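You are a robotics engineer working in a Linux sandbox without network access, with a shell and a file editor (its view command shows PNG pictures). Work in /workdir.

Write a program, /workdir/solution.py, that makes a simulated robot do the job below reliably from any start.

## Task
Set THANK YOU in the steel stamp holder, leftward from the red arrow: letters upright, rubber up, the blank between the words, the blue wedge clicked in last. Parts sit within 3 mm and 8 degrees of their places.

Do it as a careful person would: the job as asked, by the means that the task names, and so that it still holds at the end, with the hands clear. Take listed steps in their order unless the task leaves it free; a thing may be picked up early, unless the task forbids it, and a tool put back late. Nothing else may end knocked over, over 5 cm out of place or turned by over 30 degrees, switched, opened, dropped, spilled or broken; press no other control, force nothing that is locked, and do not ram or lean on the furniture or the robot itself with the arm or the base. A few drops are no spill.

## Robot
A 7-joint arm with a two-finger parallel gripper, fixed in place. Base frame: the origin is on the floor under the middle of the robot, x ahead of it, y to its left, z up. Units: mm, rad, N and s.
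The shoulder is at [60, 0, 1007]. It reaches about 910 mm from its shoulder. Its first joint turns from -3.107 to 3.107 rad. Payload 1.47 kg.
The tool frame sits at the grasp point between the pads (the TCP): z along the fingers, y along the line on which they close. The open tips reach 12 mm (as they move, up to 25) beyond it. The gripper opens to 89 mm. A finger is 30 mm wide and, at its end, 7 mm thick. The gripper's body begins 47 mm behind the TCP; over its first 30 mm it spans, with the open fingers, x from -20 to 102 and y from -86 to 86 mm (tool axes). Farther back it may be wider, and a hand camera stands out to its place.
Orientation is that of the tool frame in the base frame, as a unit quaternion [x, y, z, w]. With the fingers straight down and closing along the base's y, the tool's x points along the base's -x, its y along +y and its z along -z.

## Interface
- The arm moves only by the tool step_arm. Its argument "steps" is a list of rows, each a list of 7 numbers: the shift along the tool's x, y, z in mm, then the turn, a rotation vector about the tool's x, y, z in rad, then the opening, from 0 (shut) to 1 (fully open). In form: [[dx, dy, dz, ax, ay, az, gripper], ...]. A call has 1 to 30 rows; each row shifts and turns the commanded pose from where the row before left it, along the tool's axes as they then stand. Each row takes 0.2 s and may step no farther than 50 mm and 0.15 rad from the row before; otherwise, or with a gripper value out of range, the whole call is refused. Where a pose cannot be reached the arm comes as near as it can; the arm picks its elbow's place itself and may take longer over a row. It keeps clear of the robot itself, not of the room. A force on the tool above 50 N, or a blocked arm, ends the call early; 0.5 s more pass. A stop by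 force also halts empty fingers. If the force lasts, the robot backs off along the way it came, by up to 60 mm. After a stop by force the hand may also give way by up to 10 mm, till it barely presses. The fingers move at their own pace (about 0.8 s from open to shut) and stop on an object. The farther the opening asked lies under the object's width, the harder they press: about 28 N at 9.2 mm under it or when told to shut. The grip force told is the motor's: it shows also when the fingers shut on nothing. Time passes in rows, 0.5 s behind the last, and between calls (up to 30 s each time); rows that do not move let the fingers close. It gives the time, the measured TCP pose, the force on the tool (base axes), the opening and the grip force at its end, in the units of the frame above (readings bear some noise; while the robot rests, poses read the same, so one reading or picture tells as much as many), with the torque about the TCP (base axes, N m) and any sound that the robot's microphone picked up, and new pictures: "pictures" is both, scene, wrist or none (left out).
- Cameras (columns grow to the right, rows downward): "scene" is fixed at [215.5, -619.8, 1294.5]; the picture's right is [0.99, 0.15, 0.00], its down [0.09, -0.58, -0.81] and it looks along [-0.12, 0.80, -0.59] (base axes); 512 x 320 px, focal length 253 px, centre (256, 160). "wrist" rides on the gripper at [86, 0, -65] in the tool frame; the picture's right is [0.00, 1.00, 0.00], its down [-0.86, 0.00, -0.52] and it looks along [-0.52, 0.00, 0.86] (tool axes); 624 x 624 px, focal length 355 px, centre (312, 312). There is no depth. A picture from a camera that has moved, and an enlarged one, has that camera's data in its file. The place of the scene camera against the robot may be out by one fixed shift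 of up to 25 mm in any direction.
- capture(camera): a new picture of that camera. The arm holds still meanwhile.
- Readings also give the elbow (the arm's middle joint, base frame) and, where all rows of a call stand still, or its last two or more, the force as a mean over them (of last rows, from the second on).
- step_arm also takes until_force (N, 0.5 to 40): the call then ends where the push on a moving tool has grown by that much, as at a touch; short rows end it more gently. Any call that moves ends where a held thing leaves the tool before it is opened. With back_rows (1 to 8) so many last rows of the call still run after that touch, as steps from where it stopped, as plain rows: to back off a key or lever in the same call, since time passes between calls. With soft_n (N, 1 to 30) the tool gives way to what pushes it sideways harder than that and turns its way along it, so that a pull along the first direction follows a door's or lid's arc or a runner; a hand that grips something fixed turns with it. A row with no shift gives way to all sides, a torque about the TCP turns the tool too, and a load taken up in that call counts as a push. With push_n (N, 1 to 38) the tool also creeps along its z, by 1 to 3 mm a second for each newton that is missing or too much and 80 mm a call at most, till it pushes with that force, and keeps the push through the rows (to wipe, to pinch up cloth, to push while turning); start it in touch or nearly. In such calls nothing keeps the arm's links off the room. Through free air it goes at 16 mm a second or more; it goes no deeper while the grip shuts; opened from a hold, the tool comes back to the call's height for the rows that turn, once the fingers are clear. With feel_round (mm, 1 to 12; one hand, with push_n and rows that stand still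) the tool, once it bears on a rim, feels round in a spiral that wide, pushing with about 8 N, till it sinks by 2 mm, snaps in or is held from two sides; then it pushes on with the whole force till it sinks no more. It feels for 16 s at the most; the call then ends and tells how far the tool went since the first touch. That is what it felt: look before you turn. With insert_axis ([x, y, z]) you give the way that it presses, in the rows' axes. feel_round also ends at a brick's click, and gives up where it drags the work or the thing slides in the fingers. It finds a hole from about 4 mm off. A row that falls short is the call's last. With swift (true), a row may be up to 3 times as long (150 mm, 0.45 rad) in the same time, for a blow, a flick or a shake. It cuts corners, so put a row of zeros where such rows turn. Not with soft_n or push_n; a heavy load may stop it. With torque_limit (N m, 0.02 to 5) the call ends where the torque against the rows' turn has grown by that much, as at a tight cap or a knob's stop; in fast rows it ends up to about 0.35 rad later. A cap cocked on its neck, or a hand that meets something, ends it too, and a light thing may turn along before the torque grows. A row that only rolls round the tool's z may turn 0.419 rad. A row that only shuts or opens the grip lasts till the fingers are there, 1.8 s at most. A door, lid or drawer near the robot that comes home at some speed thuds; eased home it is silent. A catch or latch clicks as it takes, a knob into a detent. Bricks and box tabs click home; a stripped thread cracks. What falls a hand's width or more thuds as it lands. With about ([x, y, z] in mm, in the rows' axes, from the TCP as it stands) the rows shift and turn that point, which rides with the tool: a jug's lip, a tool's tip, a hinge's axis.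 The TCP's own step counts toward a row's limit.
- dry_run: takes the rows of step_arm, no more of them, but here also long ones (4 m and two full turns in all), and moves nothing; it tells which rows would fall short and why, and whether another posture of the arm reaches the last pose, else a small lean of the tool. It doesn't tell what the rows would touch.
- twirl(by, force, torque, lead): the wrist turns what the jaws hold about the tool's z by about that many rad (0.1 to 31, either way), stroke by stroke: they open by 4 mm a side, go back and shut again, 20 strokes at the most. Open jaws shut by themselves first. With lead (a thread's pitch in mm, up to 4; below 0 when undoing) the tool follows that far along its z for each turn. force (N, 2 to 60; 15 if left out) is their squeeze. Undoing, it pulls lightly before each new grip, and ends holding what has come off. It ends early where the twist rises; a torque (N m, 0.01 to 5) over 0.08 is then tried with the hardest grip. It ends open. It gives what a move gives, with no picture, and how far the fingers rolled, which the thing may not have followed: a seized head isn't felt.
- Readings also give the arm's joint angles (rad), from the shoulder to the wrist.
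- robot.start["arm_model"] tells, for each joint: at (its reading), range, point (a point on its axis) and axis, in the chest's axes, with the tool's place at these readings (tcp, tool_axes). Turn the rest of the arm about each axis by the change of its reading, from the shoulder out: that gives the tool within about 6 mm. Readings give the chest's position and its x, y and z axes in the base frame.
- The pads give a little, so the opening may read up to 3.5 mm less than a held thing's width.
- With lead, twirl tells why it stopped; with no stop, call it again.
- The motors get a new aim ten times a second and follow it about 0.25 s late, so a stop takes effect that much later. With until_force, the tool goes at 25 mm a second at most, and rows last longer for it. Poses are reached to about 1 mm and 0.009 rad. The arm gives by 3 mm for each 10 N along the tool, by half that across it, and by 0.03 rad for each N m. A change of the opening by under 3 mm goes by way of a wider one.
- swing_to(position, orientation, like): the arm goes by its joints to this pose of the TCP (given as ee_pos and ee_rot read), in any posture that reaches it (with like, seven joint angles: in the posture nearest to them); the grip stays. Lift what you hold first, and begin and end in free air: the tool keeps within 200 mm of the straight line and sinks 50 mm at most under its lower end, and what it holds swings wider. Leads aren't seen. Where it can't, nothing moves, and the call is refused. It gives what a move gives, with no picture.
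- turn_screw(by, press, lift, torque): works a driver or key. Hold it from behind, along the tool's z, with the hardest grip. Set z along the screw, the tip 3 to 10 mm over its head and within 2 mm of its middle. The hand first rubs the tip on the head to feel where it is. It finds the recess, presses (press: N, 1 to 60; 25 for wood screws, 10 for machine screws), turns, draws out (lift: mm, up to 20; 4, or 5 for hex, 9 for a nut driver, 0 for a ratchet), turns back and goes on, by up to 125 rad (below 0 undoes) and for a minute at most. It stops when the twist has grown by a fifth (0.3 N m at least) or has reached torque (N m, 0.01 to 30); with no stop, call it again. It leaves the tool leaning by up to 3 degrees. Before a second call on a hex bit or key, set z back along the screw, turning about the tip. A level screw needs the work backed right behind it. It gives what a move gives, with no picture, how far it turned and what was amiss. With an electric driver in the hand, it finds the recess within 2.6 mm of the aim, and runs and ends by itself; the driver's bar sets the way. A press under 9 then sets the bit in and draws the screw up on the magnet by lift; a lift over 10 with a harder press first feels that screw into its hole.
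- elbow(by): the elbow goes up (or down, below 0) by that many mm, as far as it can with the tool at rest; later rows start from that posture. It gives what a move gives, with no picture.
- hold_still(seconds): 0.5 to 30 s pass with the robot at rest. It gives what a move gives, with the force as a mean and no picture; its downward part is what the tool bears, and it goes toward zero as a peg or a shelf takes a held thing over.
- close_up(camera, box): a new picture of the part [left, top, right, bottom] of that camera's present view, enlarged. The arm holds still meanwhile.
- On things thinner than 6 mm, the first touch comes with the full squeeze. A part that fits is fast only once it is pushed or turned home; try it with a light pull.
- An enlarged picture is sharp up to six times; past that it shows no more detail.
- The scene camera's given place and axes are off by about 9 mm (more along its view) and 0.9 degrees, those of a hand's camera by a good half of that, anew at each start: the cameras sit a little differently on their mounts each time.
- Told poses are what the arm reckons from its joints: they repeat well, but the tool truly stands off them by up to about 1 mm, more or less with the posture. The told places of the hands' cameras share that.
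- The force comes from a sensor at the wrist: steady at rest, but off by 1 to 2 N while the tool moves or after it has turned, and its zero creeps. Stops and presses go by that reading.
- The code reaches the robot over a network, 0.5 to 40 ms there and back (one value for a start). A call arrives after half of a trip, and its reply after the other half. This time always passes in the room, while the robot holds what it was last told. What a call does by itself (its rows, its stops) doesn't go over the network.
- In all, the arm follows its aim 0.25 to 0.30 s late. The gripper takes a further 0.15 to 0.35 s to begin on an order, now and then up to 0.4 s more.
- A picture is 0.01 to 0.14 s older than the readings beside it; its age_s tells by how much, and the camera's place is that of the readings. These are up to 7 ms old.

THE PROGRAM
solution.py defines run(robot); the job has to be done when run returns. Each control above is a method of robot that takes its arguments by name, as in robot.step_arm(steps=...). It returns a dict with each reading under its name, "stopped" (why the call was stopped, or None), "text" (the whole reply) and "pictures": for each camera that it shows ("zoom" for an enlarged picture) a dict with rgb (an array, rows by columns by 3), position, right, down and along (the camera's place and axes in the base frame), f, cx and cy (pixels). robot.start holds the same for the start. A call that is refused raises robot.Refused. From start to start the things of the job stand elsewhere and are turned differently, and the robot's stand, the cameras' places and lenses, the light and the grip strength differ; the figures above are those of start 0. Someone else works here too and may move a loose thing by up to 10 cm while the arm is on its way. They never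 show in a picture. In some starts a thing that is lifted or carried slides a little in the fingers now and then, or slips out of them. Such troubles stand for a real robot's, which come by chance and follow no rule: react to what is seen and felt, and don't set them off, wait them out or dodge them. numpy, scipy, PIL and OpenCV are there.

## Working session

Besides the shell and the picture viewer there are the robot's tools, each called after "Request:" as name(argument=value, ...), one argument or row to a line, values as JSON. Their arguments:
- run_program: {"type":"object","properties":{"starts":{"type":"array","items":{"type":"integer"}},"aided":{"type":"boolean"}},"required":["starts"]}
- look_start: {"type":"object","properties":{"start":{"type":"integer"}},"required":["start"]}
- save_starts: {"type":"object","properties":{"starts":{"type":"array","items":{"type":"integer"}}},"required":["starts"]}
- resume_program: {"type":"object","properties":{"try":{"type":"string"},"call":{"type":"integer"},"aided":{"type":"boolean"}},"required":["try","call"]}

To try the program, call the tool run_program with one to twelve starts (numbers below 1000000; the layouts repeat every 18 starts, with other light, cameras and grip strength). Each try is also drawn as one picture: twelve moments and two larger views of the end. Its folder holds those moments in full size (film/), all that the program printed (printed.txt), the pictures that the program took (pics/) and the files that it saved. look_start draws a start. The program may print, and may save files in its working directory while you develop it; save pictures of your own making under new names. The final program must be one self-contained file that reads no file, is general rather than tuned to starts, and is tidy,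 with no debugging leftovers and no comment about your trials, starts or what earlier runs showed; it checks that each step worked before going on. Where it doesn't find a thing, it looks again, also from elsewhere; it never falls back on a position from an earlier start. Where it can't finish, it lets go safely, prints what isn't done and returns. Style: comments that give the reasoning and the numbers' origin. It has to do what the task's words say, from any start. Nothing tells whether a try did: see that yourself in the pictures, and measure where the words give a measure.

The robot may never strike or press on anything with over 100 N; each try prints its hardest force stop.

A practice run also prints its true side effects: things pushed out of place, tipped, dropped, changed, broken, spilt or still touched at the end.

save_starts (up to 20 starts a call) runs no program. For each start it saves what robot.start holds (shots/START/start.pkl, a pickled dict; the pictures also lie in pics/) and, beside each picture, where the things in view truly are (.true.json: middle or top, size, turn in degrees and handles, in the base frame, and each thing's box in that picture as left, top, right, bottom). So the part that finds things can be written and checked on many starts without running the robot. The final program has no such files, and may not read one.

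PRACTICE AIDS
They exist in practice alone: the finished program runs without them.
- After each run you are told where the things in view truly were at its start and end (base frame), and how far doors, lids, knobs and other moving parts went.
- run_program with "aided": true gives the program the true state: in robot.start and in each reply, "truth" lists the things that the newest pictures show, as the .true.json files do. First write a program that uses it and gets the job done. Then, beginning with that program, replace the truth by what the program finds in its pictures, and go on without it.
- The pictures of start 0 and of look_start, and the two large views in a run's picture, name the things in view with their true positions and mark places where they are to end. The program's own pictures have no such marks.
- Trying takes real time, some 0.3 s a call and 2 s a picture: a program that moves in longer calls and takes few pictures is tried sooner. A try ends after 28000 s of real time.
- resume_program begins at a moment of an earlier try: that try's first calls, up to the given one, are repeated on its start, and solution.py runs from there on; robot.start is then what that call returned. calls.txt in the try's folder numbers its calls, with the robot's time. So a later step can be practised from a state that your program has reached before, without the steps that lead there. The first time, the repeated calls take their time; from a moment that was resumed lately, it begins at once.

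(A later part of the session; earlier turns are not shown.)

```bash
cd /workdir && cat dev/show.py; python3 dev/show.py 054_start60 PAIR 450 4 484 500 512 ; cp dev/a.png dev/b.png; python3 dev/show.py 054_start61 PAIR 450 4 784 814 844; grep -n "print\|true" runs/054_start60/dbg.txt | tail -12 | cut -c1-200; grep -n "true" runs/054_start61/dbg.txt | tail -5 | cut -c1-200; sed -n 788,792p runs/054_start61/calls.txt | cut -c1-300
```

```text
exec(open('/workdir/dev/lib.py').read())
run,kinds,size,n=sys.argv[1],sys.argv[2].split(','),int(sys.argv[3]),int(sys.argv[4]); calls=set()
for a in sys.argv[5:]:
    calls|=set(range(*map(int,a.split('-')))) if '-' in a else {int(a)}
ims=[]
for c,a in dump(run,kinds,calls or None):
    if a[0]=='PAIR': new=[draw(v,a[3]) for v in a[1]]
    elif a[0]=='MAP':
        t=a[1]; P=t.parts; t.chart(a[2]); t.spots=a[3]; t.parts=P; new=[np.ascontiguousarray(tablemap(t,a[2]))]
    else: new=[draw(a[1],[a[2]] if isinstance(a[2],Thing) else [])]
    for im in new:
        cv2.putText(im,f'{a[0]} {c}',(5,25),0,.8,(255,255,0),2); ims.append(cv2.resize(im,(size,size),interpolation=cv2.INTER_AREA))
mont(ims,n)
415:[568] print 0.993667
418:[572] print 0.9634824
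419:[572] print 1.0147296
424:[580] print 0.97360885
427:[584] print 0.9645082
428:[584] print 1.0067272
438:[592] print 0.96422
439:[592] print 1.0188179
442:[596] print 0.9685326
446:[604] print 0.99586105
449:[608] print 0.9667232
450:[608] print 1.0164561
623:[759]    true letter o block 372.00 401.00 781.00 -133.00 72
652:[789]    true letter o block 370.00 400.00 781.00 -138.00 71
679:[819]    true letter o block 372.00 399.00 781.00 -136.00 83
680:[820]    true letter o block 372.00 400.00 777.00 -136.00 90
706:[849]    true letter o block 370.00 399.00 777.00 -134.00 90
788 1128.0 s step_arm
789 1129.6 s step_arm
790 1131.2 s step_arm
791 1133.2 s step_arm
792 1134.7 s step_arm
```

View /workdir/dev/b.png

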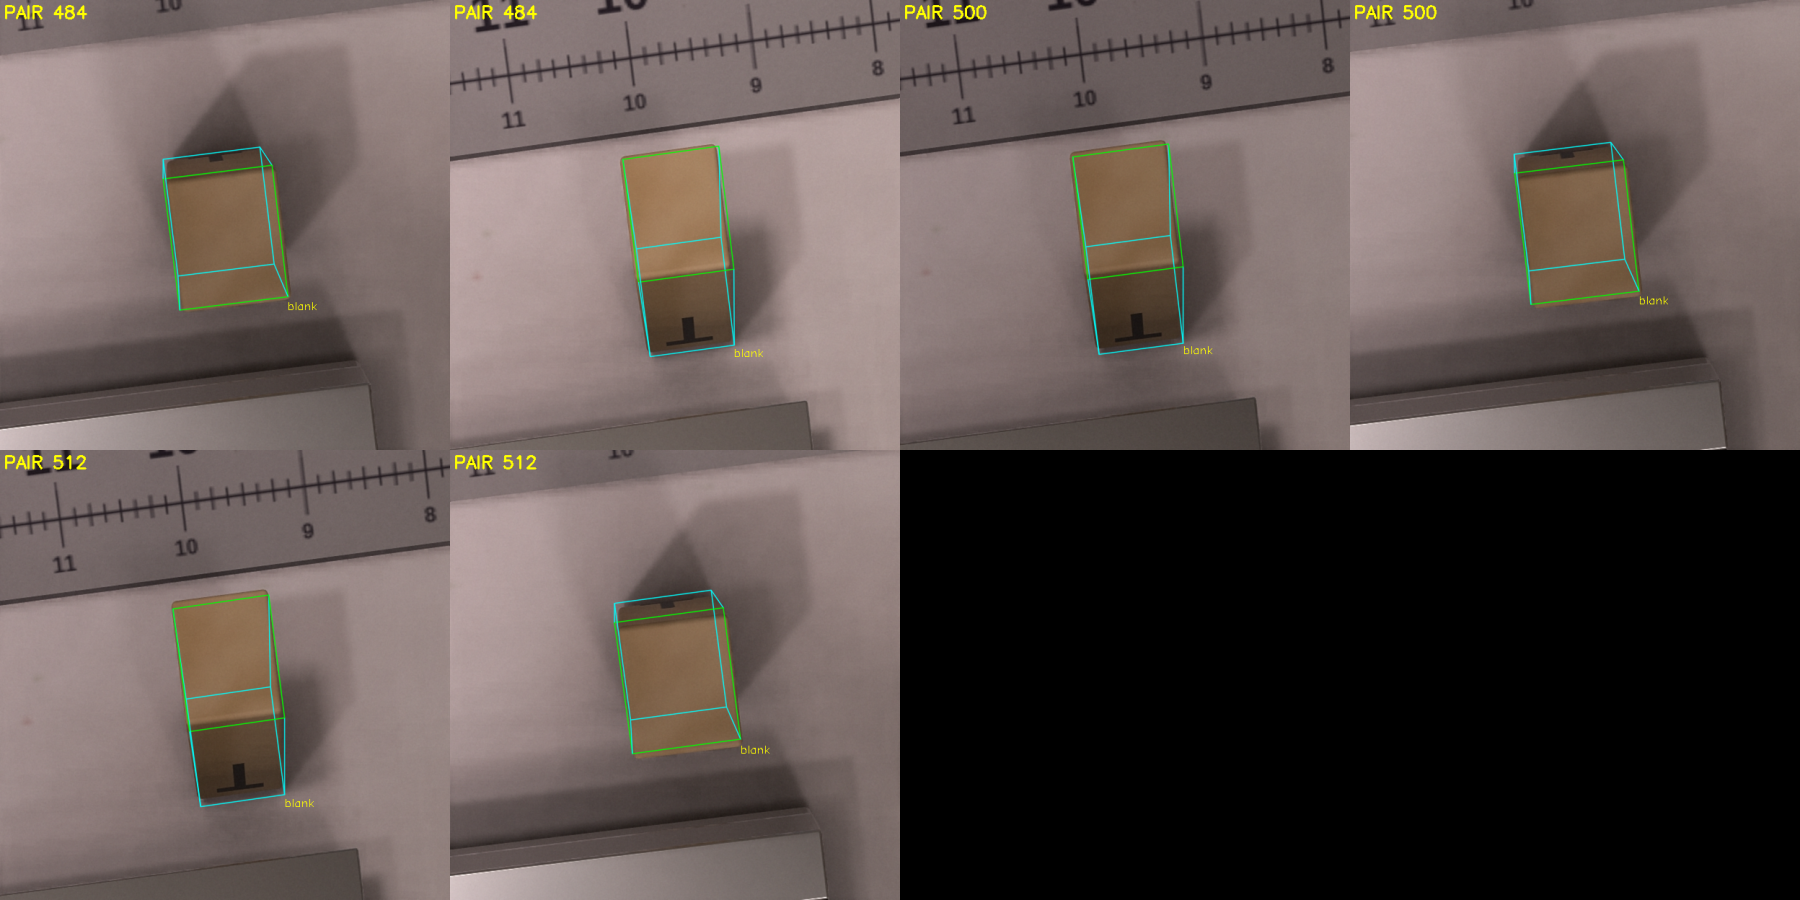

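View /workdir/dev/a.png

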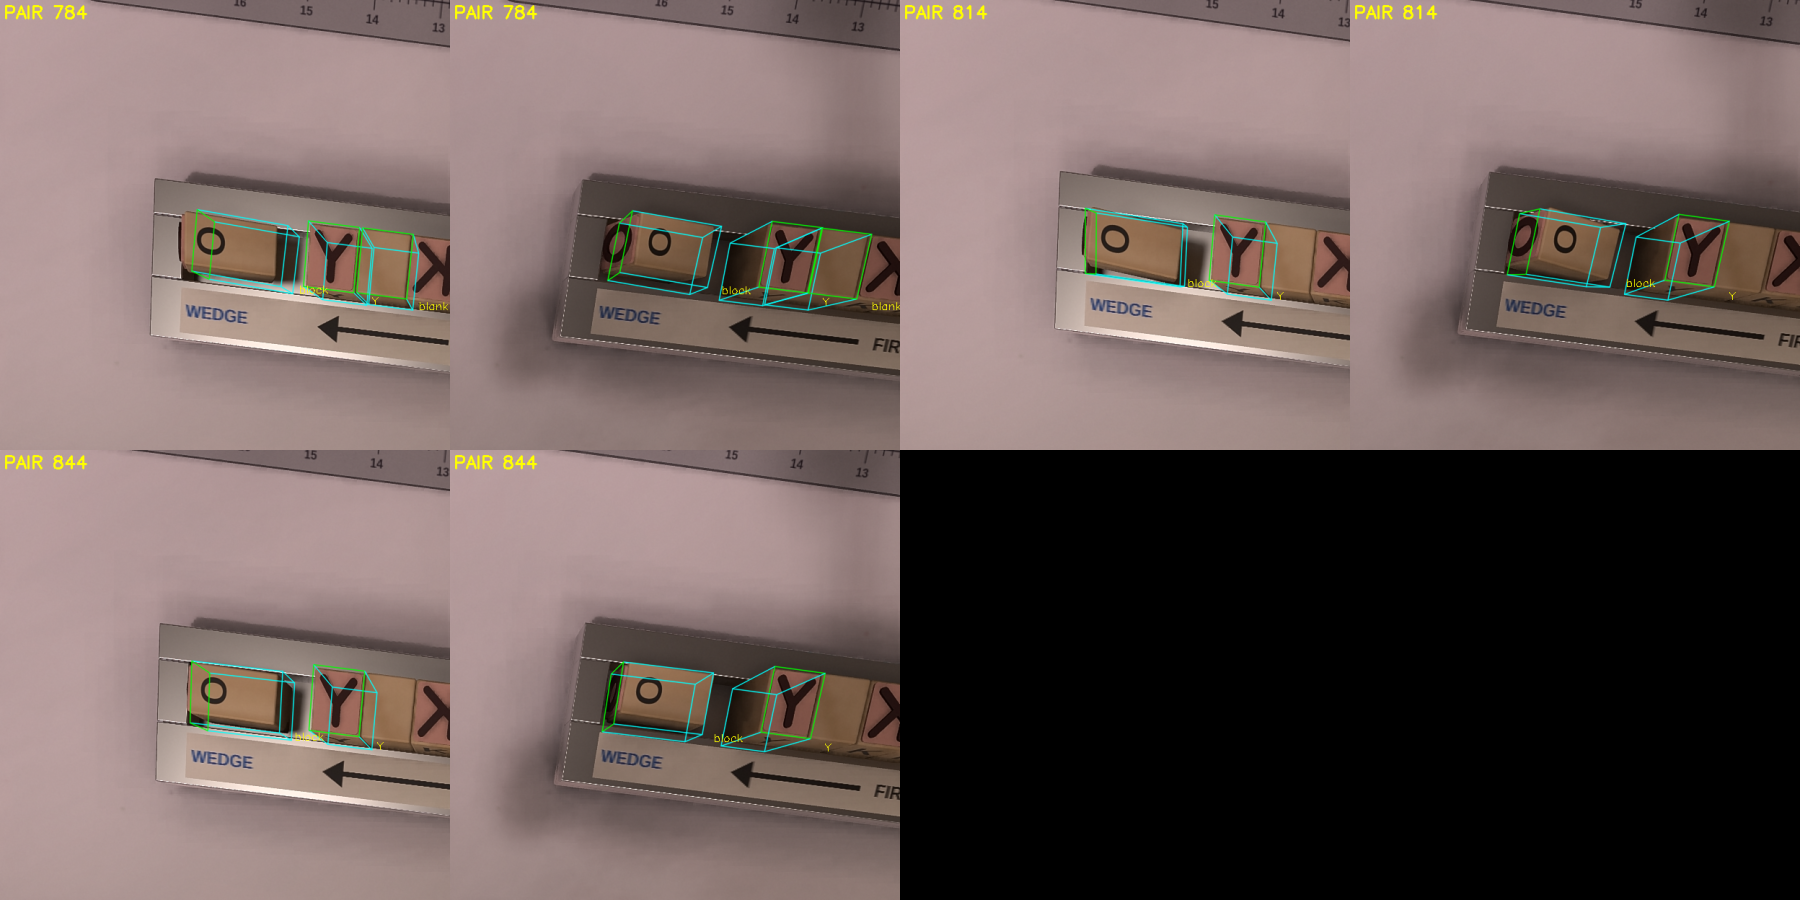

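```bash
cd /workdir && cat src/10_base.py src/20_view.py src/30_label.py
```

```text
"""Set THANK YOU in the steel stamp holder and lock the row with the blue wedge.

The wrist camera finds the holder by its label and is calibrated on that label.  Parts are found in
pairs of close-ups: letters by their rubber faces, the blank, the wedge and fallen blocks as boxes
of known size.  Each part is looked at again just before it is taken.  One that lies, is hemmed in
or stands too far away is first stood on a free patch of the table, as is one that has to be pried
out of the rack.  It is then lowered into the slot, slid up to its neighbour and checked there.

Units: mm, rad, N.  Sizes of the things were measured in close-ups; the robot's are from its data
sheet where no other source is named.
"""
import copy
import itertools
import re
from contextlib import suppress
from dataclasses import dataclass, replace
from functools import cached_property, lru_cache

import cv2
import numpy as np
from scipy.optimize import least_squares
from scipy.spatial.transform import Rotation

# ---------------------------------------------------------------------------------- the things
ROW = ["T", "H", "A", "N", "K", "blank", "Y", "O", "U", "wedge"]

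# A part's axes: x along the row, y toward the letter's head, z toward the rubber.
LETTER_SIZE = np.array([18.0, 22.0, 34.0])      # 32 of wood, 1 of pink sheet, 1 of raised letter
SIZES = {"blank": np.array([18.0, 22.0, 32.0]), "wedge": np.array([14.0, 22.0, 36.0]),
         "holder": np.array([202.4, 58.0, 18.0]), "rack": np.array([250.0, 175.0, 14.0])}
TAPER = 0.18                                    # the wedge's lowest 8 mm narrow from 14 to 11.5
ROUNDING = 1.0                                  # radius of a part's edges

# The holder's frame lies on the table under the slot's middle: x toward the red arrow, y away from
# the label.  A part with these very axes stands upright as the label is read.
HOLDER_MIDDLE = np.array([0.0, -5.0, 9.0])
SLOT_END, SLOT_FLOOR, RIM = 89.4, 6.0, 18.0     # the slot is 178.8 by 22.8
END_PLAY = 2.8                                  # what the ten parts leave of its length
LABEL_Y = -22.9                                 # the label's middle line; it is 179 by 17

POCKET_FLOOR = 8.0


def arc(x, y, rx, ry, start, end):
    angles = np.radians(np.linspace(start, end, 17))
    return [(x + rx * np.cos(a), y + ry * np.sin(a)) for a in angles]


# Letters as strokes in a unit square, for the rubber faces and for the label's words.
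STROKES = {
    "A": [[(0, 0), (.5, 1), (1, 0)], [(.2, .3), (.8, .3)]],
    "D": [[(0, 0), *arc(.4, .5, .6, .5, -90, 90), (0, 1), (0, 0)]],
    "E": [[(1, 1), (0, 1), (0, 0), (1, 0)], [(0, .5), (.8, .5)]],
    "F": [[(1, 1), (0, 1), (0, 0)], [(0, .5), (.8, .5)]],
    "G": [[*arc(.53, .5, .53, .5, 40, 325), (1, .45), (.6, .45)]],
    "H": [[(0, 0), (0, 1)], [(1, 0), (1, 1)], [(0, .5), (1, .5)]],
    "I": [[(.5, 0), (.5, 1)]],
    "K": [[(0, 0), (0, 1)], [(.95, 1), (0, .39)], [(.35, .6), (1, 0)]],
    "L": [[(0, 1), (0, 0), (1, 0)]],
    "N": [[(0, 0), (0, 1), (1, 0), (1, 1)]],
    "O": [arc(.5, .5, .52, .5, 0, 180), arc(.5, .5, .52, .5, 180, 360)],
    "R": [[(0, 0), (0, 1), *arc(.6, .73, .35, .27, 90, -90), (0, .46)], [(.55, .46), (1, 0)]],
    "S": [arc(.5, .76, .46, .24, 20, 270) + arc(.5, .26, .5, .26, 90, -160)],
    "T": [[(0, 1), (1, 1)], [(.5, 1), (.5, 0)]],
    "U": [[(0, 1), *arc(.5, .3, .5, .3, 180, 360), (1, 1)]],
    "W": [[(0, 1), (.23, 0), (.5, 1), (.77, 0), (1, 1)]],
    "Y": [[(0, 1), (.5, .45), (1, 1)], [(.5, .45), (.5, 0)]],
}
STAMPS = "THANKYOUEFL"                          # the kit's letters; E, F and L are to be left alone

# ---------------------------------------------------------------------------------- the robot
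SHOULDER = np.array([60.0, 0.0, 1007.0])
FULL_OPENING = 89.0
TIP = 25.2              # fingertips beyond the TCP at openings up to 45 (felt on the table)
EYE = np.array([86.0, 0.0, -65.0])              # the wrist camera in the tool frame, and its axes
EYE_AXES = np.array([[0.0, -0.856, -0.517], [1.0, 0.0, 0.0], [0.0, -0.517, 0.856]])
PICTURE = 624           # the wrist picture's side, px
UP = np.array([0.0, 0.0, 1.0])


class GiveUp(Exception):
    """The job cannot be finished."""


class Setback(Exception):
    """A step failed; the job goes on from a fresh look."""


# ---------------------------------------------------------------------------------- geometry
def wrap(angle):
    return (angle + np.pi) % (2 * np.pi) - np.pi


def norm(v):
    return np.linalg.norm(v, axis=-1)


def turn(vector):
    return Rotation.from_rotvec(vector).as_matrix()


def turn_vector(matrix):
    return Rotation.from_matrix(matrix).as_rotvec()


def spin(angle):
    """Turn(s) about the vertical."""
    return turn(np.multiply.outer(angle, UP))


def bearing(v):
    return np.arctan2(v[..., 1], v[..., 0])


def level(angle):
    return np.array([np.cos(angle), np.sin(angle), 0.0])


def grid(*axes):
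    """All combinations of the axes' values, one to a row."""
    return np.stack(np.meshgrid(*axes, indexing="ij"), -1).reshape(-1, len(axes)).astype(float)


def sheet(xs, ys, z=0.0):
    """A level sheet of points, laid out as a picture with a row for each y."""
    x, y = np.meshgrid(xs, ys)
    return np.stack([x, y, np.full(x.shape, z)], -1)


@dataclass(frozen=True, eq=False)
class Pose:
    """A place and axes (as columns); or a stack of them."""
    p: np.ndarray
    R: np.ndarray

    def __matmul__(self, other):
        return Pose(self.p + (self.R @ other.p[..., None])[..., 0], self.R @ other.R)

    def __getitem__(self, index):
        return Pose(self.p[index], self.R[index])

    def __call__(self, points):
        """Points of this frame in the outer frame; a stack gives one set for each pose."""
        origin = self.p if self.p.ndim == 1 else self.p[:, None]
        return np.asarray(points, float) @ np.swapaxes(self.R, -1, -2) + origin

    @property
    def inverse(self):
        back = np.swapaxes(self.R, -1, -2)
        return Pose(-(back @ self.p[..., None])[..., 0], back)

    def shifted(self, by):
        return Pose(self.p + by, self.R)


def flat_pose(x):
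    """Pose(s) from x, y, z and a turn about the vertical."""
    x = np.asarray(x, float)
    return Pose(x[..., :3], spin(x[..., 3]))


def hand_axes(heading, pitch=0.0):
    """Fingers down, the camera's side toward the heading; a pitch above 0 raises that side."""
    return spin(heading) @ np.diag([1.0, -1.0, -1.0]) @ turn(np.multiply.outer(pitch, [0, 1, 0]))


def heading_of(axes):
    return bearing(axes[..., 1]) + np.pi / 2


def twist_of(tool):
    """How far the camera's side is turned from facing away from the robot."""
    return wrap(heading_of(tool.R) - bearing(tool.p - SHOULDER))


def lean_of(tool):
    return np.arccos(np.clip(-tool.R[..., 2, 2], -1, 1))


def in_reach(tool):
    """Whether the arm gets there with something to spare.

    By the arm's model the wrist lies 247 behind the TCP and 76 off the tool's axis, and at most 649
    from the shoulder.  It flips over where the fingers point farther outward than the forearm, and
    the last joint ends where the camera's side faces the robot.
    """
    flange = tool.p - 247 * tool.R[..., 2] - SHOULDER
    along = (flange * tool.R[..., 2]).sum(-1)
    wrist = np.hypot(along, np.sqrt(norm(flange) ** 2 - along ** 2) - 76)
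    unflipped = along < 1.1 * norm(flange) - 310
    return (wrist < 634) & unflipped & (norm(flange[..., :2]) > 235) & (abs(twist_of(tool)) < 2.5)


def hand_boxes(opening, stroke=0.0):
    """The hand as boxes in the tool frame (middles, half sizes), from its outline in pictures.

    The boxes take in the room that each finger sweeps as it shuts by the stroke.
    """
    w = opening / 2
    tip = np.interp(opening, [0, 35, 45, 62, 89], [TIP, TIP, 24.1, 21.3, 12.6])
    # (half width, outer y, rear z, front z) of a finger's plate, back, knuckle and outer link
    finger = [(16, w + 7.5, tip - 40, tip), (9, w + 14.5, tip - 45, tip - 14),
              (16, w + 17, -50, tip - 34), (8, w + 32, -70, tip - 44), (8, w + 54, -80, tip - 58)]
    spans = [[(-x, x), sorted((side * (w - stroke), side * y)), (rear, front)]
             for x, y, rear, front in finger for side in (1, -1)]
    spans += [[(-30, 30), (-53, 53), (-100, -45)],      # body
              [(-40, 40), (-50, 50), (-290, -100)],     # wrist
              [(-60, -30), (-20, 20), (-130, -76)],     # box on the hand's back
              [(72, 112), (-25, 25), (-110, -62)]]      # camera
    spans = np.array(spans, float)
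    return spans.mean(2), (spans[..., 1] - spans[..., 0]) / 2


CORNERS = grid([-1, 1], [-1, 1], [-1, 1])


def climb(score, start, spread, rounds=14, crowd=120):
    """Maximise a score that rates many guesses at once (cross-entropy method)."""
    rng = np.random.default_rng(0)
    best = mean = np.array(start, float)
    spread = np.array(spread, float)
    shape = np.eye(len(mean))
    for _ in range(rounds):
        steps = rng.multivariate_normal(np.zeros(len(mean)), shape, crowd)
        guesses = np.vstack([mean + steps * spread, mean, best])
        values = score(guesses)
        best, top = guesses[values.argmax()], values.max()
        elite = steps[np.argsort(-values[:crowd])[:crowd // 8]]
        mean = mean + elite.mean(0) * spread
        shape = 0.25 * shape + 0.75 * elite.T @ elite / len(elite)
    return best, top


def correlation(samples, pattern):
    a = samples - samples.mean(-1, keepdims=True)
    b = pattern - pattern.mean(-1, keepdims=True)
    return (a / (norm(a)[..., None] + 1e-6)) @ (b / norm(b)[..., None]).T


def blur(image, sigma):
    return cv2.GaussianBlur(image, (0, 0), sigma)


# ---------------------------------------------------------------------------------- pictures
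class View:
    """A wrist picture.  `mount` is where the camera truly sits, seen from its told place."""

    def __init__(self, picture, tool, opening, mount, white=None):
        self.rgb = np.asarray(picture["rgb"], np.float32)
        self.f = float(picture["f"])
        self.middle = np.array([picture["cx"], picture["cy"]]) - 0.5
        axes = np.column_stack([picture[k] for k in ("right", "down", "along")])
        self.told = Pose(np.array(picture["position"], float), turn(turn_vector(axes)))
        self.eye = self.told @ mount
        self.tool, self.opening, self.white = tool, opening, white

    def pixels(self, points, eye=None):
        eye = self.eye if eye is None else eye
        local = (points - eye.p) @ eye.R
        return self.f * local[..., :2] / np.maximum(local[..., 2:], 1.0) + self.middle

    def point(self, pixels, z):
        """Where the pixels' rays meet the level z."""
        flat = (np.asarray(pixels, float) - self.middle) / self.f
        rays = np.concatenate([flat, np.ones_like(flat[..., :1])], -1) @ self.eye.R.T
        return self.eye.p + rays * ((z - self.eye.p[2]) / np.minimum(rays[..., 2], -1e-3))[..., None]

    def scale(self, point):
        """Pixels to a mm there."""
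        return self.f / max((point - self.eye.p) @ self.eye.R[:, 2], 1.0)

    def sample(self, image, points):
        return lookup(image, self.pixels(points))

    def outline(self, points):
        """Mask of the points' convex hull."""
        mask = np.zeros(self.rgb.shape[:2], np.uint8)
        pixels = np.clip(self.pixels(points), -2e4, 2e4)
        cv2.fillConvexPoly(mask, cv2.convexHull(np.round(pixels).astype(np.int32)), 1)
        return mask > 0

    @cached_property
    def open(self):
        """1 where the hand (grown by 1 mm) does not hide the room."""
        middles, halves = hand_boxes(self.opening)
        hidden = [self.outline(self.tool(m + CORNERS * (h + 1))) for m, h in zip(middles[:11], halves)]
        return 1 - np.any(hidden, 0).astype(np.float32)

    @cached_property
    def tint(self):
        """Log of red to green and of green to blue: free of exposure and shade, 0 on the table."""
        light = np.log(blur(self.rgb, 1.2) / self.white + 4).astype(np.float32)
        tint = light[..., :2] - light[..., 1:]
        table = (norm(tint) < 0.08) & (self.rgb[..., 1] > 70)   # the lamps' mix changes along it
        return tint - np.median(tint[table], 0) if table.mean() > 0.05 else tint

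    @cached_property
    def colours(self):
        """How surely, 0 to 1, each pixel shows a material.

        Measured tints: wood (0.13, 0.28) but as far as (0.2, 0.22) in the hand's shade, rack
        (0.25, 0.28), rubber (0.22 to 0.33, 0.1), red arrow (1, 0.15), wedge (-0.5, -0.6) or a quarter
        of that where its gloss mirrors the table.
        """
        a, b = self.tint[..., 0], self.tint[..., 1]
        yellowish, reddish = ramp(b - 1.5 * a, -0.03, 0.03), ramp(a - 1.4 * b, -0.03, 0.03)
        warm = ramp(b, 0.11, 0.19) * ramp(b, 0.54, 0.44) * (1 - reddish)
        return {"plain": ramp(norm(self.tint), 0.13, 0.08),
                "wood": warm * yellowish,
                "shaded wood": warm * (0.75 + 0.25 * yellowish),
                "rack": ramp(a, 0.13, 0.2) * (1 - yellowish) * (1 - reddish),
                "rubber": ramp(a, 0.08, 0.16) * ramp(a, 0.7, 0.55) * reddish,
                "blue": ramp(a + b, -0.12, -0.26) * ramp(0.4 * a - b, -0.03, 0.03)}

    @cached_property
    def smooth(self):
        """True away from lines and edges; grain and soft shadows stay under the limit."""
        light = np.log(self.rgb.mean(-1) + 6)
        return abs(blur(light, 1.0) - blur(light, 2.5)) < 0.035


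def ramp(x, zero, one):
    return np.clip((x - zero) / (one - zero), 0, 1)


def lookup(image, pixels):
    """The picture's values at any array of pixels; 0 outside it."""
    flat = pixels.reshape(-1, 2).astype(np.float32)
    padded = np.pad(flat, ((0, -len(flat) % 1024), (0, 0)))      # remap takes sides under 32767
    values = cv2.remap(image, padded.reshape(-1, 1024, 2), None, cv2.INTER_LINEAR)
    return values.reshape(-1, *image.shape[2:])[:len(flat)].reshape(pixels.shape[:-1] + image.shape[2:])


def stroke_distance(points, letter, corner, size):
    """How far points lie from the strokes of a letter drawn in the given box."""
    nearest = np.full(points.shape[:-1], np.inf)
    for stroke in STROKES[letter]:
        stroke = np.array(stroke) * size + corner
        for a, b in zip(stroke, stroke[1:]):
            share = np.clip((points - a) @ (b - a) / ((b - a) @ (b - a) + 1e-9), 0, 1)
            nearest = np.minimum(nearest, norm(points - a - share[..., None] * (b - a)))
    return nearest


# ---------------------------------------------------------------------------------- the holder
LABEL_SCALE = 6         # px to a mm in the label's pattern, which spans 180 by 15 mm
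LABEL_POINTS = sheet(np.arange(-540, 541) / LABEL_SCALE, LABEL_Y + np.arange(-45, 46) / LABEL_SCALE, RIM)
# Stretches of the label with marks that fix a place both along it and across it.
LABEL_PATCHES = [(-88.5, -75), (-75, -60), (-39, -22), (8, 21), (20, 35), (33, 50), (47, 61), (58, 72), (72, 88)]


@lru_cache(None)
def label_ink():
    """The label's print, 0 to 1, at LABEL_POINTS."""
    points = LABEL_POINTS[..., :2] - [0, LABEL_Y]
    x, y = points[..., 0], points[..., 1]
    # Depth inside the red arrow, the black arrow's head and its shaft.
    depths = [np.minimum(y + 6.05, 0.43 * (7.3 - y) - 0.9 * abs(x - 79.5)),
              np.minimum(-27.65 - x, 0.53 * (x + 35.85) - 0.85 * abs(y - 0.05)),
              np.minimum(1 - abs(y - 0.05), 23.05 - abs(x + 7))]
    lefts = [-87.35, -80.85, -76.65, -72.05, -66.85, 22.45, 26.65, 28.55, 33.35, 37.75,
             44.25, 48.55, 52.75, 56.85, 61.55, 66.15]
    widths = [6.0, 3.6, 4.0, 4.3, 3.6, 3.6, 1.1, 4.4, 4.2, 4.1, 3.6, 3.8, 4.1, 4.1, 3.9, 4.4]
    for letter, left, width in zip("WEDGEFIRSTLETTER", lefts, widths):
        foot, height = (-2.15, 4.5) if left < 0 else (-2.35, 4.75)
        depths.append(0.47 - stroke_distance(points, letter, (left + 0.45, foot + 0.4),
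                                             (width - 0.9, height - 0.8)))
    return np.clip(np.max(depths, 0) * LABEL_SCALE + 0.5, 0, 1).astype(np.float32)


def find_label(view, table_heights):
    """The holder's rough pose from one picture, or None: the label is tried around every red spot."""
    soft = blur(view.rgb, 1.5) + 12
    red = blur(np.log(soft[..., 0] / soft[..., 1:].max(-1)), 1.5)
    count, spots, stats, middles = cv2.connectedComponentsWithStats((red > np.median(red) + 0.4).astype(np.uint8))
    arrows = sorted((i for i in range(1, count) if stats[i, 4] > 5), key=lambda i: -red[spots == i].max())
    arrow = np.array([79.5, LABEL_Y - 1.6, RIM])
    dark = -np.log(view.rgb[..., 1] + 12)
    dark[view.open == 0] = np.percentile(dark, 40)      # a black finger must not count as print
    best, best_match = None, 0.72       # midway between a true match (0.85 and up) and a chance one
    for pixel in middles[arrows[:12]]:
        scale = view.scale(view.point(pixel, np.median(table_heights) + RIM))
        image = blur(dark, max(1.2 * scale, 0.5))
        ink = blur(label_ink(), 1.4 * LABEL_SCALE)

        def holders(x):
            axes = spin(x[..., 3])
            return Pose(view.point(x[..., :2], x[..., 2] + RIM) - axes @ arrow, axes)

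        def match(x, rows=slice(9, None, 12), columns=slice(12, -12, 9)):
            points = holders(x)(LABEL_POINTS[rows, columns].reshape(-1, 3))
            return correlation(view.sample(image, points), ink[rows, columns].ravel())

        guesses = grid([pixel[0]], [pixel[1]], table_heights, np.radians(np.arange(0, 360, 1.0)))
        guess = guesses[match(guesses, slice(12, None, 33), slice(18, -12, 30)).argmax()]
        guess, value = climb(match, guess, [scale, scale, 6, 0.012])
        if value > best_match:
            best, best_match = holders(guess), value
        if best_match > 0.85:
            break
    return best


def label_marks(view, holder):
    """Pairs (point of the holder, its pixel) for the label's patches found within 4 mm."""
    pad = 4 * LABEL_SCALE
    xs = np.arange(-540 - pad, 541 + pad) / LABEL_SCALE
    points = holder(sheet(xs, LABEL_Y + np.arange(-45 - pad, 46 + pad) / LABEL_SCALE, RIM))
    image, seen = -view.sample(view.rgb[..., 1], points), view.sample(view.open, points)
    ink = blur(label_ink(), 1.3)
    marks = []
    for left, right in LABEL_PATCHES:
        a, b = (round((x + 90) * LABEL_SCALE) for x in (left, right))
        if seen[pad:-pad, a + pad:b + pad].min() < 0.99:
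            continue
        match = cv2.matchTemplate(image[:, a:b + 2 * pad], ink[:, a:b], cv2.TM_CCOEFF_NORMED)
        _, top, _, (i, j) = cv2.minMaxLoc(match)
        if top > 0.7 and 0 < i < 2 * pad and 0 < j < 2 * pad:
            shift = np.array([i + vertex(match[j, i - 1:i + 2]) - pad, j + vertex(match[j - 1:j + 2, i]) - pad, 0])
            mark = np.array([(left + right) / 2, LABEL_Y, RIM])
            marks.append((mark, view.pixels(holder(mark + shift / LABEL_SCALE))))
    return marks


def vertex(three):
    """Where the parabola through three values peaks, counted from the middle one."""
    return 0.5 * (three[0] - three[2]) / (three[0] - 2 * three[1] + three[2] - 1e-9)


def mark_errors(view, marks, holder, eye):
    """How far, in mm on the label, the marks lie from where a camera there would see them."""
    points, pixels = (np.array(column) for column in zip(*marks))
    return ((view.pixels(holder(points), eye) - pixels) / view.scale(holder.p)).ravel()


def calibrate(sightings, holder):
    """The camera's mount, the holder's pose and the error left, from (view, marks) of many sides.

    Marks are good to 0.06 mm; the tool stands some 0.3 mm off each told pose in a way of its own;
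    the mount is off by some 8 mm and 0.01 rad.
    """
    def mount_of(x):
        return Pose(x[4:7], turn(x[7:10]))

    def errors(x):
        return np.concatenate([mark_errors(view, marks, flat_pose(x[:4]), view.told.shifted(slack) @ mount_of(x))
                               for (view, marks), slack in zip(sightings, x[10:].reshape(-1, 3))])

    start = np.r_[holder.p, bearing(holder.R[:, 0]), np.zeros(6 + 3 * len(sightings))]
    x = least_squares(lambda x: np.r_[errors(x) / 0.06, x[4:7] / 8, x[7:10] / 0.01, x[10:] / 0.3],
                      start, x_scale="jac").x
    return mount_of(x), flat_pose(x[:4]), max(errors(x).std(), x[10:].std())


def refit_holder(view, holder):
    """The holder's place and turn on the table from one calibrated picture, or None."""
    marks = label_marks(view, holder)
    if len(marks) < 3 or np.ptp([mark[0] for mark, _ in marks]) < 35:
        return None

    def pose(x):
        return flat_pose([x[0], x[1], holder.p[2], x[2]])

    fit = least_squares(lambda x: mark_errors(view, marks, pose(x), view.eye),
                        [*holder.p[:2], bearing(holder.R[:, 0])], x_scale="jac")
    return pose(fit.x) if abs(fit.fun).max() < 0.8 else None
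```

```bash
cd /workdir && cat src/50_plan.py src/60_arm.py; cat dev/t13.py dev/lib.py dev/drop.py
```

```text
# ---------------------------------------------------------------------------------- planning
MARGIN = 1.5            # room to keep beyond the hand's boxes, which are 1 mm too large themselves
PRY_STROKE = 0.3        # how far the hand tips to pry a letter out of its pocket


@dataclass(frozen=True, eq=False)
class Transfer:
    """One move of a part: the tool's pose as it takes the part, and where the part is to end."""
    part: Thing
    tool: Pose
    width: float
    opening: float
    goal: Pose
    final: bool


def clearance(tools, width, opening, things, table_z):
    """For each tool pose, the least room between the hand and anything else (separating axes)."""
    middles, halves = hand_boxes(opening, stroke=(opening - width) / 2 + 1)
    down = tools.R[:, 2]
    room = tools.p[:, 2] + (down @ middles.T - abs(down) @ halves.T).min(1) - table_z
    for thing in things:
        near = np.flatnonzero((room > 0) & (thing.gap(tools.p) < 160))
        box = tools[near].inverse @ thing.pose
        own = np.swapaxes(box.R, 1, 2)
        axes = np.concatenate([np.broadcast_to(np.eye(3), own.shape), own, *(np.cross(a, own) for a in np.eye(3))], 1)
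        axes = axes / (norm(axes)[..., None] + 1e-6)
        gaps = (abs(axes @ box.p[..., None] - axes @ middles.T) - abs(axes) @ halves.T
                - (abs(axes @ box.R) @ thing.size / 2)[..., None])
        room[near] = np.minimum(room[near], gaps.max(1).min(1))
    return room


def grasps(part, table, tight=False):
    """All free ways to take the part, as (axis gripped, opening, tool poses, their merits).

    Tight ones keep no margin and may hold only a corner, or the 6 mm of a block that lies in the slot.
    """
    found, foot = [], part.corners()[:, 2].min()
    # At this offset the part stands 3 mm proud of the 30 mm pads, to meet its neighbour first.
    offset = 18 - part.size[0] / 2
    shifts = offset * np.array([-1.4, -1, -0.5, 0, 0.5, 1, 1.4] + tight * [-2.6, -2.3, -1.9, 1.9, 2.3, 2.6])
    heights = [2.5, 6, 11, 17, 20.5] + tight * [12.6, 25, 29]
    pitches = np.radians([-35, -28, -14, 0, 14, 28, 40, 50, 56, 62])
    side, pitch, shift, height = grid([-1, 1], pitches, shifts, heights).T
    for axis in np.flatnonzero(abs(part.pose.R[2]) < (0.75 if tight else 0.6)):
        closing = part.pose.R[:, axis]
        heading = bearing(closing) + side * np.pi / 2
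        roll = turn(np.arcsin(closing[2]) * level(bearing(closing) - np.pi / 2))
        axes = roll @ hand_axes(heading, pitch)
        rise = foot + height + 16 * abs(np.sin(pitch)) - part.pose.p[2]
        tips = part.pose.p + spin(heading)[..., 0] * shift[:, None] + np.outer(rise, roll[:, 2])
        tools = Pose(tips - TIP * axes[..., 2], axes)

        face = np.roll(grid([0], *[np.linspace(-0.46, 0.46, 12)] * 2), axis, 1) * part.size
        on_pad = (tools.inverse @ part.pose)(face)
        hold = ((abs(on_pad[..., 0]) < 15) & (on_pad[..., 2] < TIP)).mean(1) * part.size.prod() / part.size[axis]
        usable = (hold > 105) & in_reach(tools)
        tools, merit = tools[usable], (np.minimum(hold, 240) / 60 - 3 * abs(pitch))[usable]
        for play in (12, 6):
            room = clearance(tools, part.size[axis], part.size[axis] + play, table.obstacles(part), table.z)
            free = room > (0 if tight else MARGIN)
            if free.any():
                found.append((axis, part.size[axis] + play, tools[free],
                              (merit + 0.4 * np.minimum(room, play / 2))[free]))
    return found


def transfers(part, ways, goals, table, final=False):
    """For each goal that some grasp serves, the best such move; best first."""
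    things, rated = table.obstacles(part), []
    if final:
        things = row_obstacles(part.name, table, part)
    for goal in goals:
        options = []
        for axis, opening, tools, merit in ways:
            ends = goal @ part.pose.inverse @ tools
            # Only a grip across the slot centres the part as finely as the slot's play asks.
            fit = in_reach(ends) & (abs(ends.R[:, 2, 1]) < 0.05)
            fit &= (lean_of(ends) < 0.3) & (axis == 1) if final else lean_of(ends) < 1.1
            fit[fit] = clearance(ends[fit], part.size[axis], part.size[axis] + 10, things, table.z) > MARGIN
            if fit.any():
                worth = np.where(fit, merit - 0.3 * abs(twist_of(ends)) - 3 * lean_of(ends) ** 2, -np.inf)
                tool = tools[worth.argmax()]
                options.append((worth.max(), Transfer(part, tool, part.size[axis], opening, goal, final)))
        rated += sorted(options, key=lambda option: -option[0])[:1]
    return [move for _, move in sorted(rated, key=lambda option: -option[0])]


def prying_grasp(part, table):
    """An upright grasp with the fingertips on the rack, and the tips' corner over which the hand can tip.

    It tips toward a wall that pinches the letter, so that this cannot tip along.  The corner is 26
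    from the letter's middle; the rack reaches 29 or more beyond any pocket's.
    """
    top = np.r_[part.pose.p[:2], table.z + SIZES["rack"][2]]
    things = [thing for thing in table.obstacles(part) if thing is not table.rack]
    options = []
    for side, way in grid([1, -1], [1, -1]):
        heading, corner = bearing(part.pose.R[:, 0]) + side * np.pi / 2, np.array([-15 * way, 0, TIP])
        pivot, axes = top - 26 * way * level(heading), hand_axes(heading, way * np.linspace(0, PRY_STROKE, 6))
        tools = Pose(pivot - axes @ corner, axes)
        if in_reach(tools).all() and clearance(tools, part.size[0], part.size[0] + 10, things, table.z).min() > 0:
            options.append((table.rack.gap(pivot) + 10 * abs(twist_of(tools[0])), tools[0], corner))
    if not options:
        raise Setback(f"there is no room to pry {part.name} out")
    return min(options, key=lambda option: option[0])[1:]


def row_obstacles(name, table, part=None):
    """What the hand must miss at this part's place; the parts before it will be pushed up tight."""
    before = ROW[:ROW.index(name)]
    return [thing for thing in table.obstacles(part) if thing.name not in before] + [table.place(n) for n in before]


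def uprightness(part, pose=None):
    """1 for standing, 0 for lying, -1 for upside down."""
    up = (pose or part.pose).R[2, 2]
    return round(abs(up) if part.name == "blank" else up)


def resting_poses(part, patch):
    rests = [np.eye(3)] + [turn(np.pi / 2 * normal) for normal in NORMALS if not normal[2]] + [turn([np.pi, 0, 0])]
    return [Pose(patch + abs(rest[2]) @ part.size / 2 * UP, spin(yaw) @ rest)
            for rest in rests for yaw in np.radians(np.arange(0, 360, 30))]


def advance(part, table):
    """Moves that get the part into its place or, if it is down, nearer to standing."""
    ways = grasps(part, table)
    if uprightness(part) == 1:
        if part.name in ROW:
            yield from transfers(part, ways, table.place(part.name).twins(), table, final=True)
        return
    for patch in table.free_patches(table.obstacles(part)):
        goals = [pose for pose in resting_poses(part, patch) if uprightness(part, pose) > uprightness(part)]
        yield from transfers(part, ways, goals, table)


def clear_away(part, table, tight=False):
    """Moves that set the part down on a free patch; first those that leave it standing."""
    ways = grasps(part, table, tight)
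    for upright, patch in itertools.product((1, 0, -1), table.free_patches(table.obstacles())):
        goals = [pose for pose in resting_poses(part, patch) if uprightness(part, pose) == upright]
        yield from transfers(part, ways, goals, table)


def next_transfers(part, table):
    """Moves to try in turn: what is in the slot too soon, out of it; the part ahead; the part to a
    patch where it can be read or from which it goes ahead; a neighbour out of the way."""
    without = copy.copy(table)
    without.parts = [other for other in table.parts if other is not part]
    done = list(itertools.takewhile(table.is_set, ROW))
    for other in sorted(without.parts, key=lambda other: table.holder.inverse(other.pose.p)[0]):
        if other.name not in done and table.fixtures[0].gap(other.pose.p) < 0:
            yield from clear_away(other, table)
    yield from advance(part, table)
    for move in clear_away(part, table):
        there = replace(part, pose=move.goal)
        if part.name == "block" and uprightness(there) == 1 or any(advance(there, without)):
            yield move
    near = [other for other in sorted(table.parts, key=lambda other: norm(other.pose.p - part.pose.p))
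            if other.name in ROW + ["block"] and norm(other.pose.p - part.pose.p) < 70]
    for other in near[1:]:
        if other.name not in done:
            yield from clear_away(other, table)
    # The last resort: with no room to spare, and even if part of the row has to be undone.
    for other in near:
        yield from clear_away(other, table, tight=True)


# ---------------------------------------------------------------------------------- the arm
class Arm:
    """Moves, the grip and pictures.

    Rows count from the commanded pose, which is never told and which the tool misses by a scatter
    of about 0.5 mm.  So `aim` follows the rows sent and is drawn part of the way to each reading.
    """

    def __init__(self, robot):
        self.robot = robot
        self.mount = Pose(np.zeros(3), np.eye(3))
        self.white = None
        self.grip = 1.0
        self.latched = False        # the wedge snaps as its catch takes, and pops as it comes out
        self.note(robot.start)
        self.aim = self.tool
        self.first_view = self.view(robot.start["pictures"]["wrist"])

    def note(self, reply):
        self.reply = reply
        self.tool = Pose(np.array(reply["ee_pos"], float), Rotation.from_quat(reply["ee_rot"]).as_matrix())
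        self.opening = float(reply["grip_width"])
        for sound in re.findall("snap|click|pop", " ".join(re.findall("heard.*", reply["text"]))):
            self.latched = sound != "pop"

    def path(self, start, goal, stride, turn_stride=0.125):
        """Poses along the straight line, turning the way round that the last joint allows."""
        twist = -self.reply["joint angles"][6] if start is self.aim else 0.0
        near = bearing(start.p - SHOULDER)
        far = near + wrap(bearing(goal.p - SHOULDER) - near)
        swing = far + wrap(heading_of(goal.R) - far) - near - twist - wrap(heading_of(start.R) - near - twist)
        lean = turn_vector((spin(swing) @ start.R).T @ goal.R)
        count = int(np.ceil(max(norm(goal.p - start.p) / stride, np.hypot(swing, norm(lean)) / turn_stride, 1)))
        # Long moves begin and end with half a row, to spare what is held a jolt.
        shares = np.r_[np.arange(0.5, count), count] if count > 2 and stride > 6 else np.arange(count) + 1
        return [Pose(start.p + s * (goal.p - start.p), spin(s * swing) @ start.R @ turn(s * lean))
                for s in shares / count]

    def rows(self, poses):
        steps = [a.inverse @ b for a, b in zip([self.aim, *poses], poses)]
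        return [[*step.p.tolist(), *turn_vector(step.R).tolist(), self.grip] for step in steps]

    def follow(self, poses, **options):
        """Go through the poses, a row for each; returns why that was stopped, or None."""
        for first in range(0, len(poses), 30):
            batch = poses[first:first + 30]
            self.note(self.robot.step_arm(steps=self.rows(batch), pictures="none", **options))
            start, goal = self.aim, batch[-1]
            miss = turn_vector(goal.R.T @ self.tool.R)
            axes = goal.R @ turn(0.25 * miss) if norm(miss) < 0.02 else self.tool.R
            if self.reply["stopped"] or "out of reach" in self.reply["text"]:
                self.aim = Pose(self.tool.p, axes)
                return self.reply["stopped"] or "out of reach"
            # An error in the aim's axes adds to that of its place with the length of the move.
            trust = 0.4 if norm(goal.p - start.p) < 100 and norm(self.tool.p - goal.p) < 2 else 0.8
            self.aim = Pose(goal.p + trust * (self.tool.p - goal.p), axes)
        return None

    def approach(self, goal, stride=40.0, **options):
        """Go straight toward the goal as far as the arm gets; returns why it fell short, or None."""
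        return self.follow(self.path(self.aim, goal, stride), **options)

    def move(self, goal, stride=40.0):
        """Go straight there through free air."""
        trouble = self.approach(goal, stride)
        if trouble or norm(self.tool.p - goal.p) > 6:
            raise Setback(f"a move fell short ({trouble})")

    def feel(self, goal, force, stride=1.5):
        """Go toward the goal until the push has grown by this force; tells whether it was stopped."""
        return self.approach(goal, stride, until_force=force) is not None

    def fly(self, goal):
        """Go there by the joints, high above the table.

        Straight moves let the elbow drift out sideways; this also brings it back up, with the arm
        in one upright plane.
        """
        toward = float(bearing(goal.p - SHOULDER))
        like = [toward, 0.2, 0.0, 1.9, 0.0, 0.9, float(wrap(toward - heading_of(goal.R)))]
        try:
            self.note(self.robot.swing_to(position=goal.p.tolist(), like=like,
                                          orientation=Rotation.from_matrix(goal.R).as_quat().tolist()))
        except self.robot.Refused as refusal:
            if not self.can_pass([goal]):
                raise Setback("the arm finds no way") from refusal
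            return self.move(goal)
        if self.reply["stopped"] or norm(self.tool.p - goal.p) > 6:
            self.aim = self.tool
            raise Setback(f"a swing fell short ({self.reply['stopped']})")
        self.aim = goal

    def set_opening(self, opening):
        self.grip = float(np.clip(opening / FULL_OPENING, 0, 1))
        self.follow([self.aim] * 2)

    def weigh(self):
        """The downward force on the tool at rest."""
        self.follow([self.aim] * 4)
        return -self.reply["wrist_force"][2]

    def tip_over(self, corner, angle):
        """Bear down on this point of the hand and pitch about it for 6 s; gives the torque met, in N m."""
        self.note(self.robot.step_arm(steps=[[0, 0, 0, 0, angle / 30, 0, self.grip]] * 30,
                                      about=corner.tolist(), push_n=6, pictures="none"))
        self.aim = self.tool
        torque = self.reply["ft_torque"] - np.cross(self.tool.R @ corner / 1000, self.reply["wrist_force"])
        return abs(torque @ self.tool.R[:, 1])

    def can_pass(self, goals):
        """Ask the robot whether straight moves get it through these poses."""
        poses = []
        for start, goal in zip([self.aim, *goals], goals):
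            poses += self.path(start, goal, 400.0, 0.8)
        return "fall short" not in self.robot.dry_run(steps=self.rows(poses))["text"]

    def view(self, picture):
        return View(picture, self.tool, self.opening, self.mount, self.white)

    def picture(self):
        return self.view(self.robot.capture(camera="wrist")["pictures"]["wrist"])

    def close_up(self, points):
        """An enlarged picture that takes in these points, as far as the camera's view does."""
        pixels = self.first_view.pixels(points, self.tool @ Pose(EYE, EYE_AXES) @ self.mount)
        pixels = np.clip(pixels, 0, PICTURE)
        side = int(np.clip(np.ptp(pixels, axis=0).max(), PICTURE / 6, PICTURE - 2))
        left, top = (int(x) for x in np.clip((pixels.min(0) + pixels.max(0) - side) / 2, 0, PICTURE - side))
        reply = self.robot.close_up(camera="wrist", box=[left, top, left + side, top + side])
        return self.view(reply["pictures"]["zoom"])


def aimed(eye, heading, pitch):
    """The tool's pose(s) with the camera at this place."""
    axes = hand_axes(heading, pitch)
    return Pose(eye - axes @ EYE, axes)


exec(open('/workdir/dev/lib.py').read())
# re-run find_parts on dumped pairs
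calls=set()
for a in sys.argv[2:]: calls|=set(range(*map(int,a.split('-')))) if '-' in a else {int(a)}
sh=lambda x:f'{x.name}{x.pose.p.round(1)}y{np.degrees(bearing(x.pose.R[:,0])):.0f}u{x.pose.R[2,2]:.2f}'
ims=[]
for c,a in dump(sys.argv[1],['PAIR'],calls or None):
    t0=time.time(); P=find_parts(a[1],a[2],LOOK_RADIUS,a[4])
    print(c,'NEW',*map(sh,P),round(time.time()-t0,1)); print(c,'OLD',*map(sh,a[3]))
    ims+=[draw(v,P) for v in a[1]]
mont(ims[:6],2)
import pickle,glob,time,sys
import numpy as np
np.set_printoptions(precision=2,suppress=True,linewidth=170)
for f in sorted(glob.glob('/workdir/src/*.py')): exec(compile(open(f).read(),f,'exec'))
from PIL import Image
I=Pose(np.zeros(3),np.eye(3))
def load(run):
    return pickle.load(open(f'/workdir/runs/{run}/log.pkl','rb'))
def mk(l,mount=I,white=None): return View(l['pic'],Pose(l['p'],l['R']),l['opening'],mount,white)
def save(a,name='/workdir/dev/a.png'): Image.fromarray(np.clip(a,0,255).astype(np.uint8)).save(name)
def mont(ims,n,name='/workdir/dev/a.png'):
    ims=[np.dstack([i]*3) if i.ndim==2 else i for i in ims]
    H=max(i.shape[0] for i in ims);W=max(i.shape[1] for i in ims)
    ims=[np.pad(i,((0,H-i.shape[0]),(0,W-i.shape[1]),(0,0))) for i in ims]
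    while len(ims)%n: ims.append(ims[0]*0)
    save(np.vstack([np.hstack(ims[i:i+n]) for i in range(0,len(ims),n)]),name)
RUNS=['009_start7','009_start3','011_start6','011_start8']
import os
def setup(run):
    d=load(run); f=f'/tmp/cal_{run}.pkl'
    if not os.path.exists(f):
        S=[]
        for l in d['log']:
            if l['tag']=='calib':
                v=mk(l); r=find_label(v,760+np.arange(-30,31,6.))
                if r: S.append((v,label_marks(v,r))); holder=r
        mount,holder,err=calibrate(S,holder)
        ring=holder(grid(np.arange(-100,101,5),[-55,-45,35,45],[0]))
        c=np.vstack([v.sample(v.rgb,ring) for v,m in S]); c=c[c.min(1)>20]
        white=np.median(c/c[:,1:2],0)
        pickle.dump((mount.p,mount.R,holder.p,holder.R,white),open(f,'wb'))
    a,b,c,e,white=pickle.load(open(f,'rb'))
    return d,Pose(a,b),Pose(c,e),white
def short(n): return n.split()[1].upper() if n.startswith('letter') and 'block' in n else 'blank' if 'blank' in n else 'wedge' if 'wedge' in n else None
np.set_printoptions(legacy='1.25')
def DEBUG(*a): print('    ',*a)
def draw(v,things,im=None):
    im=np.ascontiguousarray(v.rgb.astype(np.uint8)) if im is None else im
    for t in things:
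        px=v.pixels(t.corners())
        for i,j in itertools.combinations(range(8),2):
            if (CORNERS[i]!=CORNERS[j]).sum()==1: cv2.line(im,tuple((px[i]*16).astype(int)),tuple((px[j]*16).astype(int)),(0,255,0) if CORNERS[i,2]+CORNERS[j,2]==2 else (0,255,255),1,cv2.LINE_AA,4)
        cv2.putText(im,t.name,tuple(px.max(0).astype(int)),0,.5,(255,255,0))
    return im
def tablemap(t,views):
    im=np.zeros(t.ground.shape,np.float32); best=np.full(im.shape[:2],1e9)
    for v in views:
        dist=np.where(v.sample(v.open,t.ground)>.99,norm(t.ground-v.eye.p),1e9); m=dist<best; im[m]=v.sample(v.rgb,t.ground)[m]; best=np.minimum(best,dist)
    im[t.room>0,1]+=20; im[t.room>35,1]+=40; im=np.ascontiguousarray(im.clip(0,255).astype(np.uint8))
    px=lambda p:tuple(np.round((p-t.ground[0,0])[:2]/t.STEP).astype(int).tolist())
    for p in t.spots: cv2.circle(im,px(p),9,(255,255,0))
    for p in t.free_patches(t.fixtures+t.parts): cv2.circle(im,px(p),5,(0,0,255),-1)
    for f in t.fixtures+t.parts: cv2.polylines(im,[cv2.convexHull(np.array([px(c) for c in f.corners()]))],True,(0,255,255))
    return im[::-1]
def unpk(x):
    if isinstance(x,list): return [unpk(y) for y in x]
    if isinstance(x,tuple) and x and isinstance(x[0],str):
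        if x[0]=='Pose': return Pose(x[1],x[2])
        if x[0]=='Thing': return Thing(x[1],unpk(x[2]))
        if x[0]=='View': return View(dict(x[1],rgb=cv2.imdecode(x[1]['rgb'],1)),unpk(x[2]),x[3],unpk(x[4]),x[5])
        if x[0]=='Table':
            t=Table(unpk(x[1])); t.rack=unpk(x[2]); t.parts=unpk(x[3]); return t
    return x
def dump(run,kinds=None,calls=None):
    f=open(f'/workdir/runs/{run}/dump.pkl','rb')
    while True:
        try: c,a=pickle.load(f)
        except EOFError: return
        if (kinds is None or a[0] in kinds) and (calls is None or c in calls): yield c,unpk(a)

# practice only: let go of carried parts at random, to exercise the recovery
import sys as _sys
_follow=Arm.follow; _init=Job.__init__
def _ji(s,r):
    _init(s,r); _S['job']=s; _S['rng']=np.random.default_rng(int(r.start['pictures']['wrist']['rgb'].sum())); _S['drops']=0
Job.__init__=_ji
def _fo(s,poses,**o):
    j=_S['job']; rng=_S['rng']; who=_sys._getframe(3).f_code.co_name; me=_sys._getframe(2).f_code.co_name
    if j.held and me=='move' and _S['drops']<8 and s.tool.p[2]-j.table.z>85 and rng.random()<{'carry':.22,'insert':.33,'take':.1,'leave_edge':.15}.get(who,0):
        _S['drops']+=1
        k=rng.integers(0,len(poses)); poses=(poses+[poses[-1]]*5)[:k+5]
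        if k>24: _follow(s,poses[:k-20]); poses=poses[k-20:]; k=20
        rows=s.rows(poses)
        for r in rows[k:]: r[6]=(s.opening+12)/89
        s.note(s.robot.step_arm(steps=rows,pictures='wrist')); s.aim=s.tool
        DEBUG('PRINT','DROP',j.held.name,who)
        _follow(s,[s.aim]*2)
        return 'dropped %d'%_S['drops']
    return _follow(s,poses,**o)
Arm.follow=_fo
```

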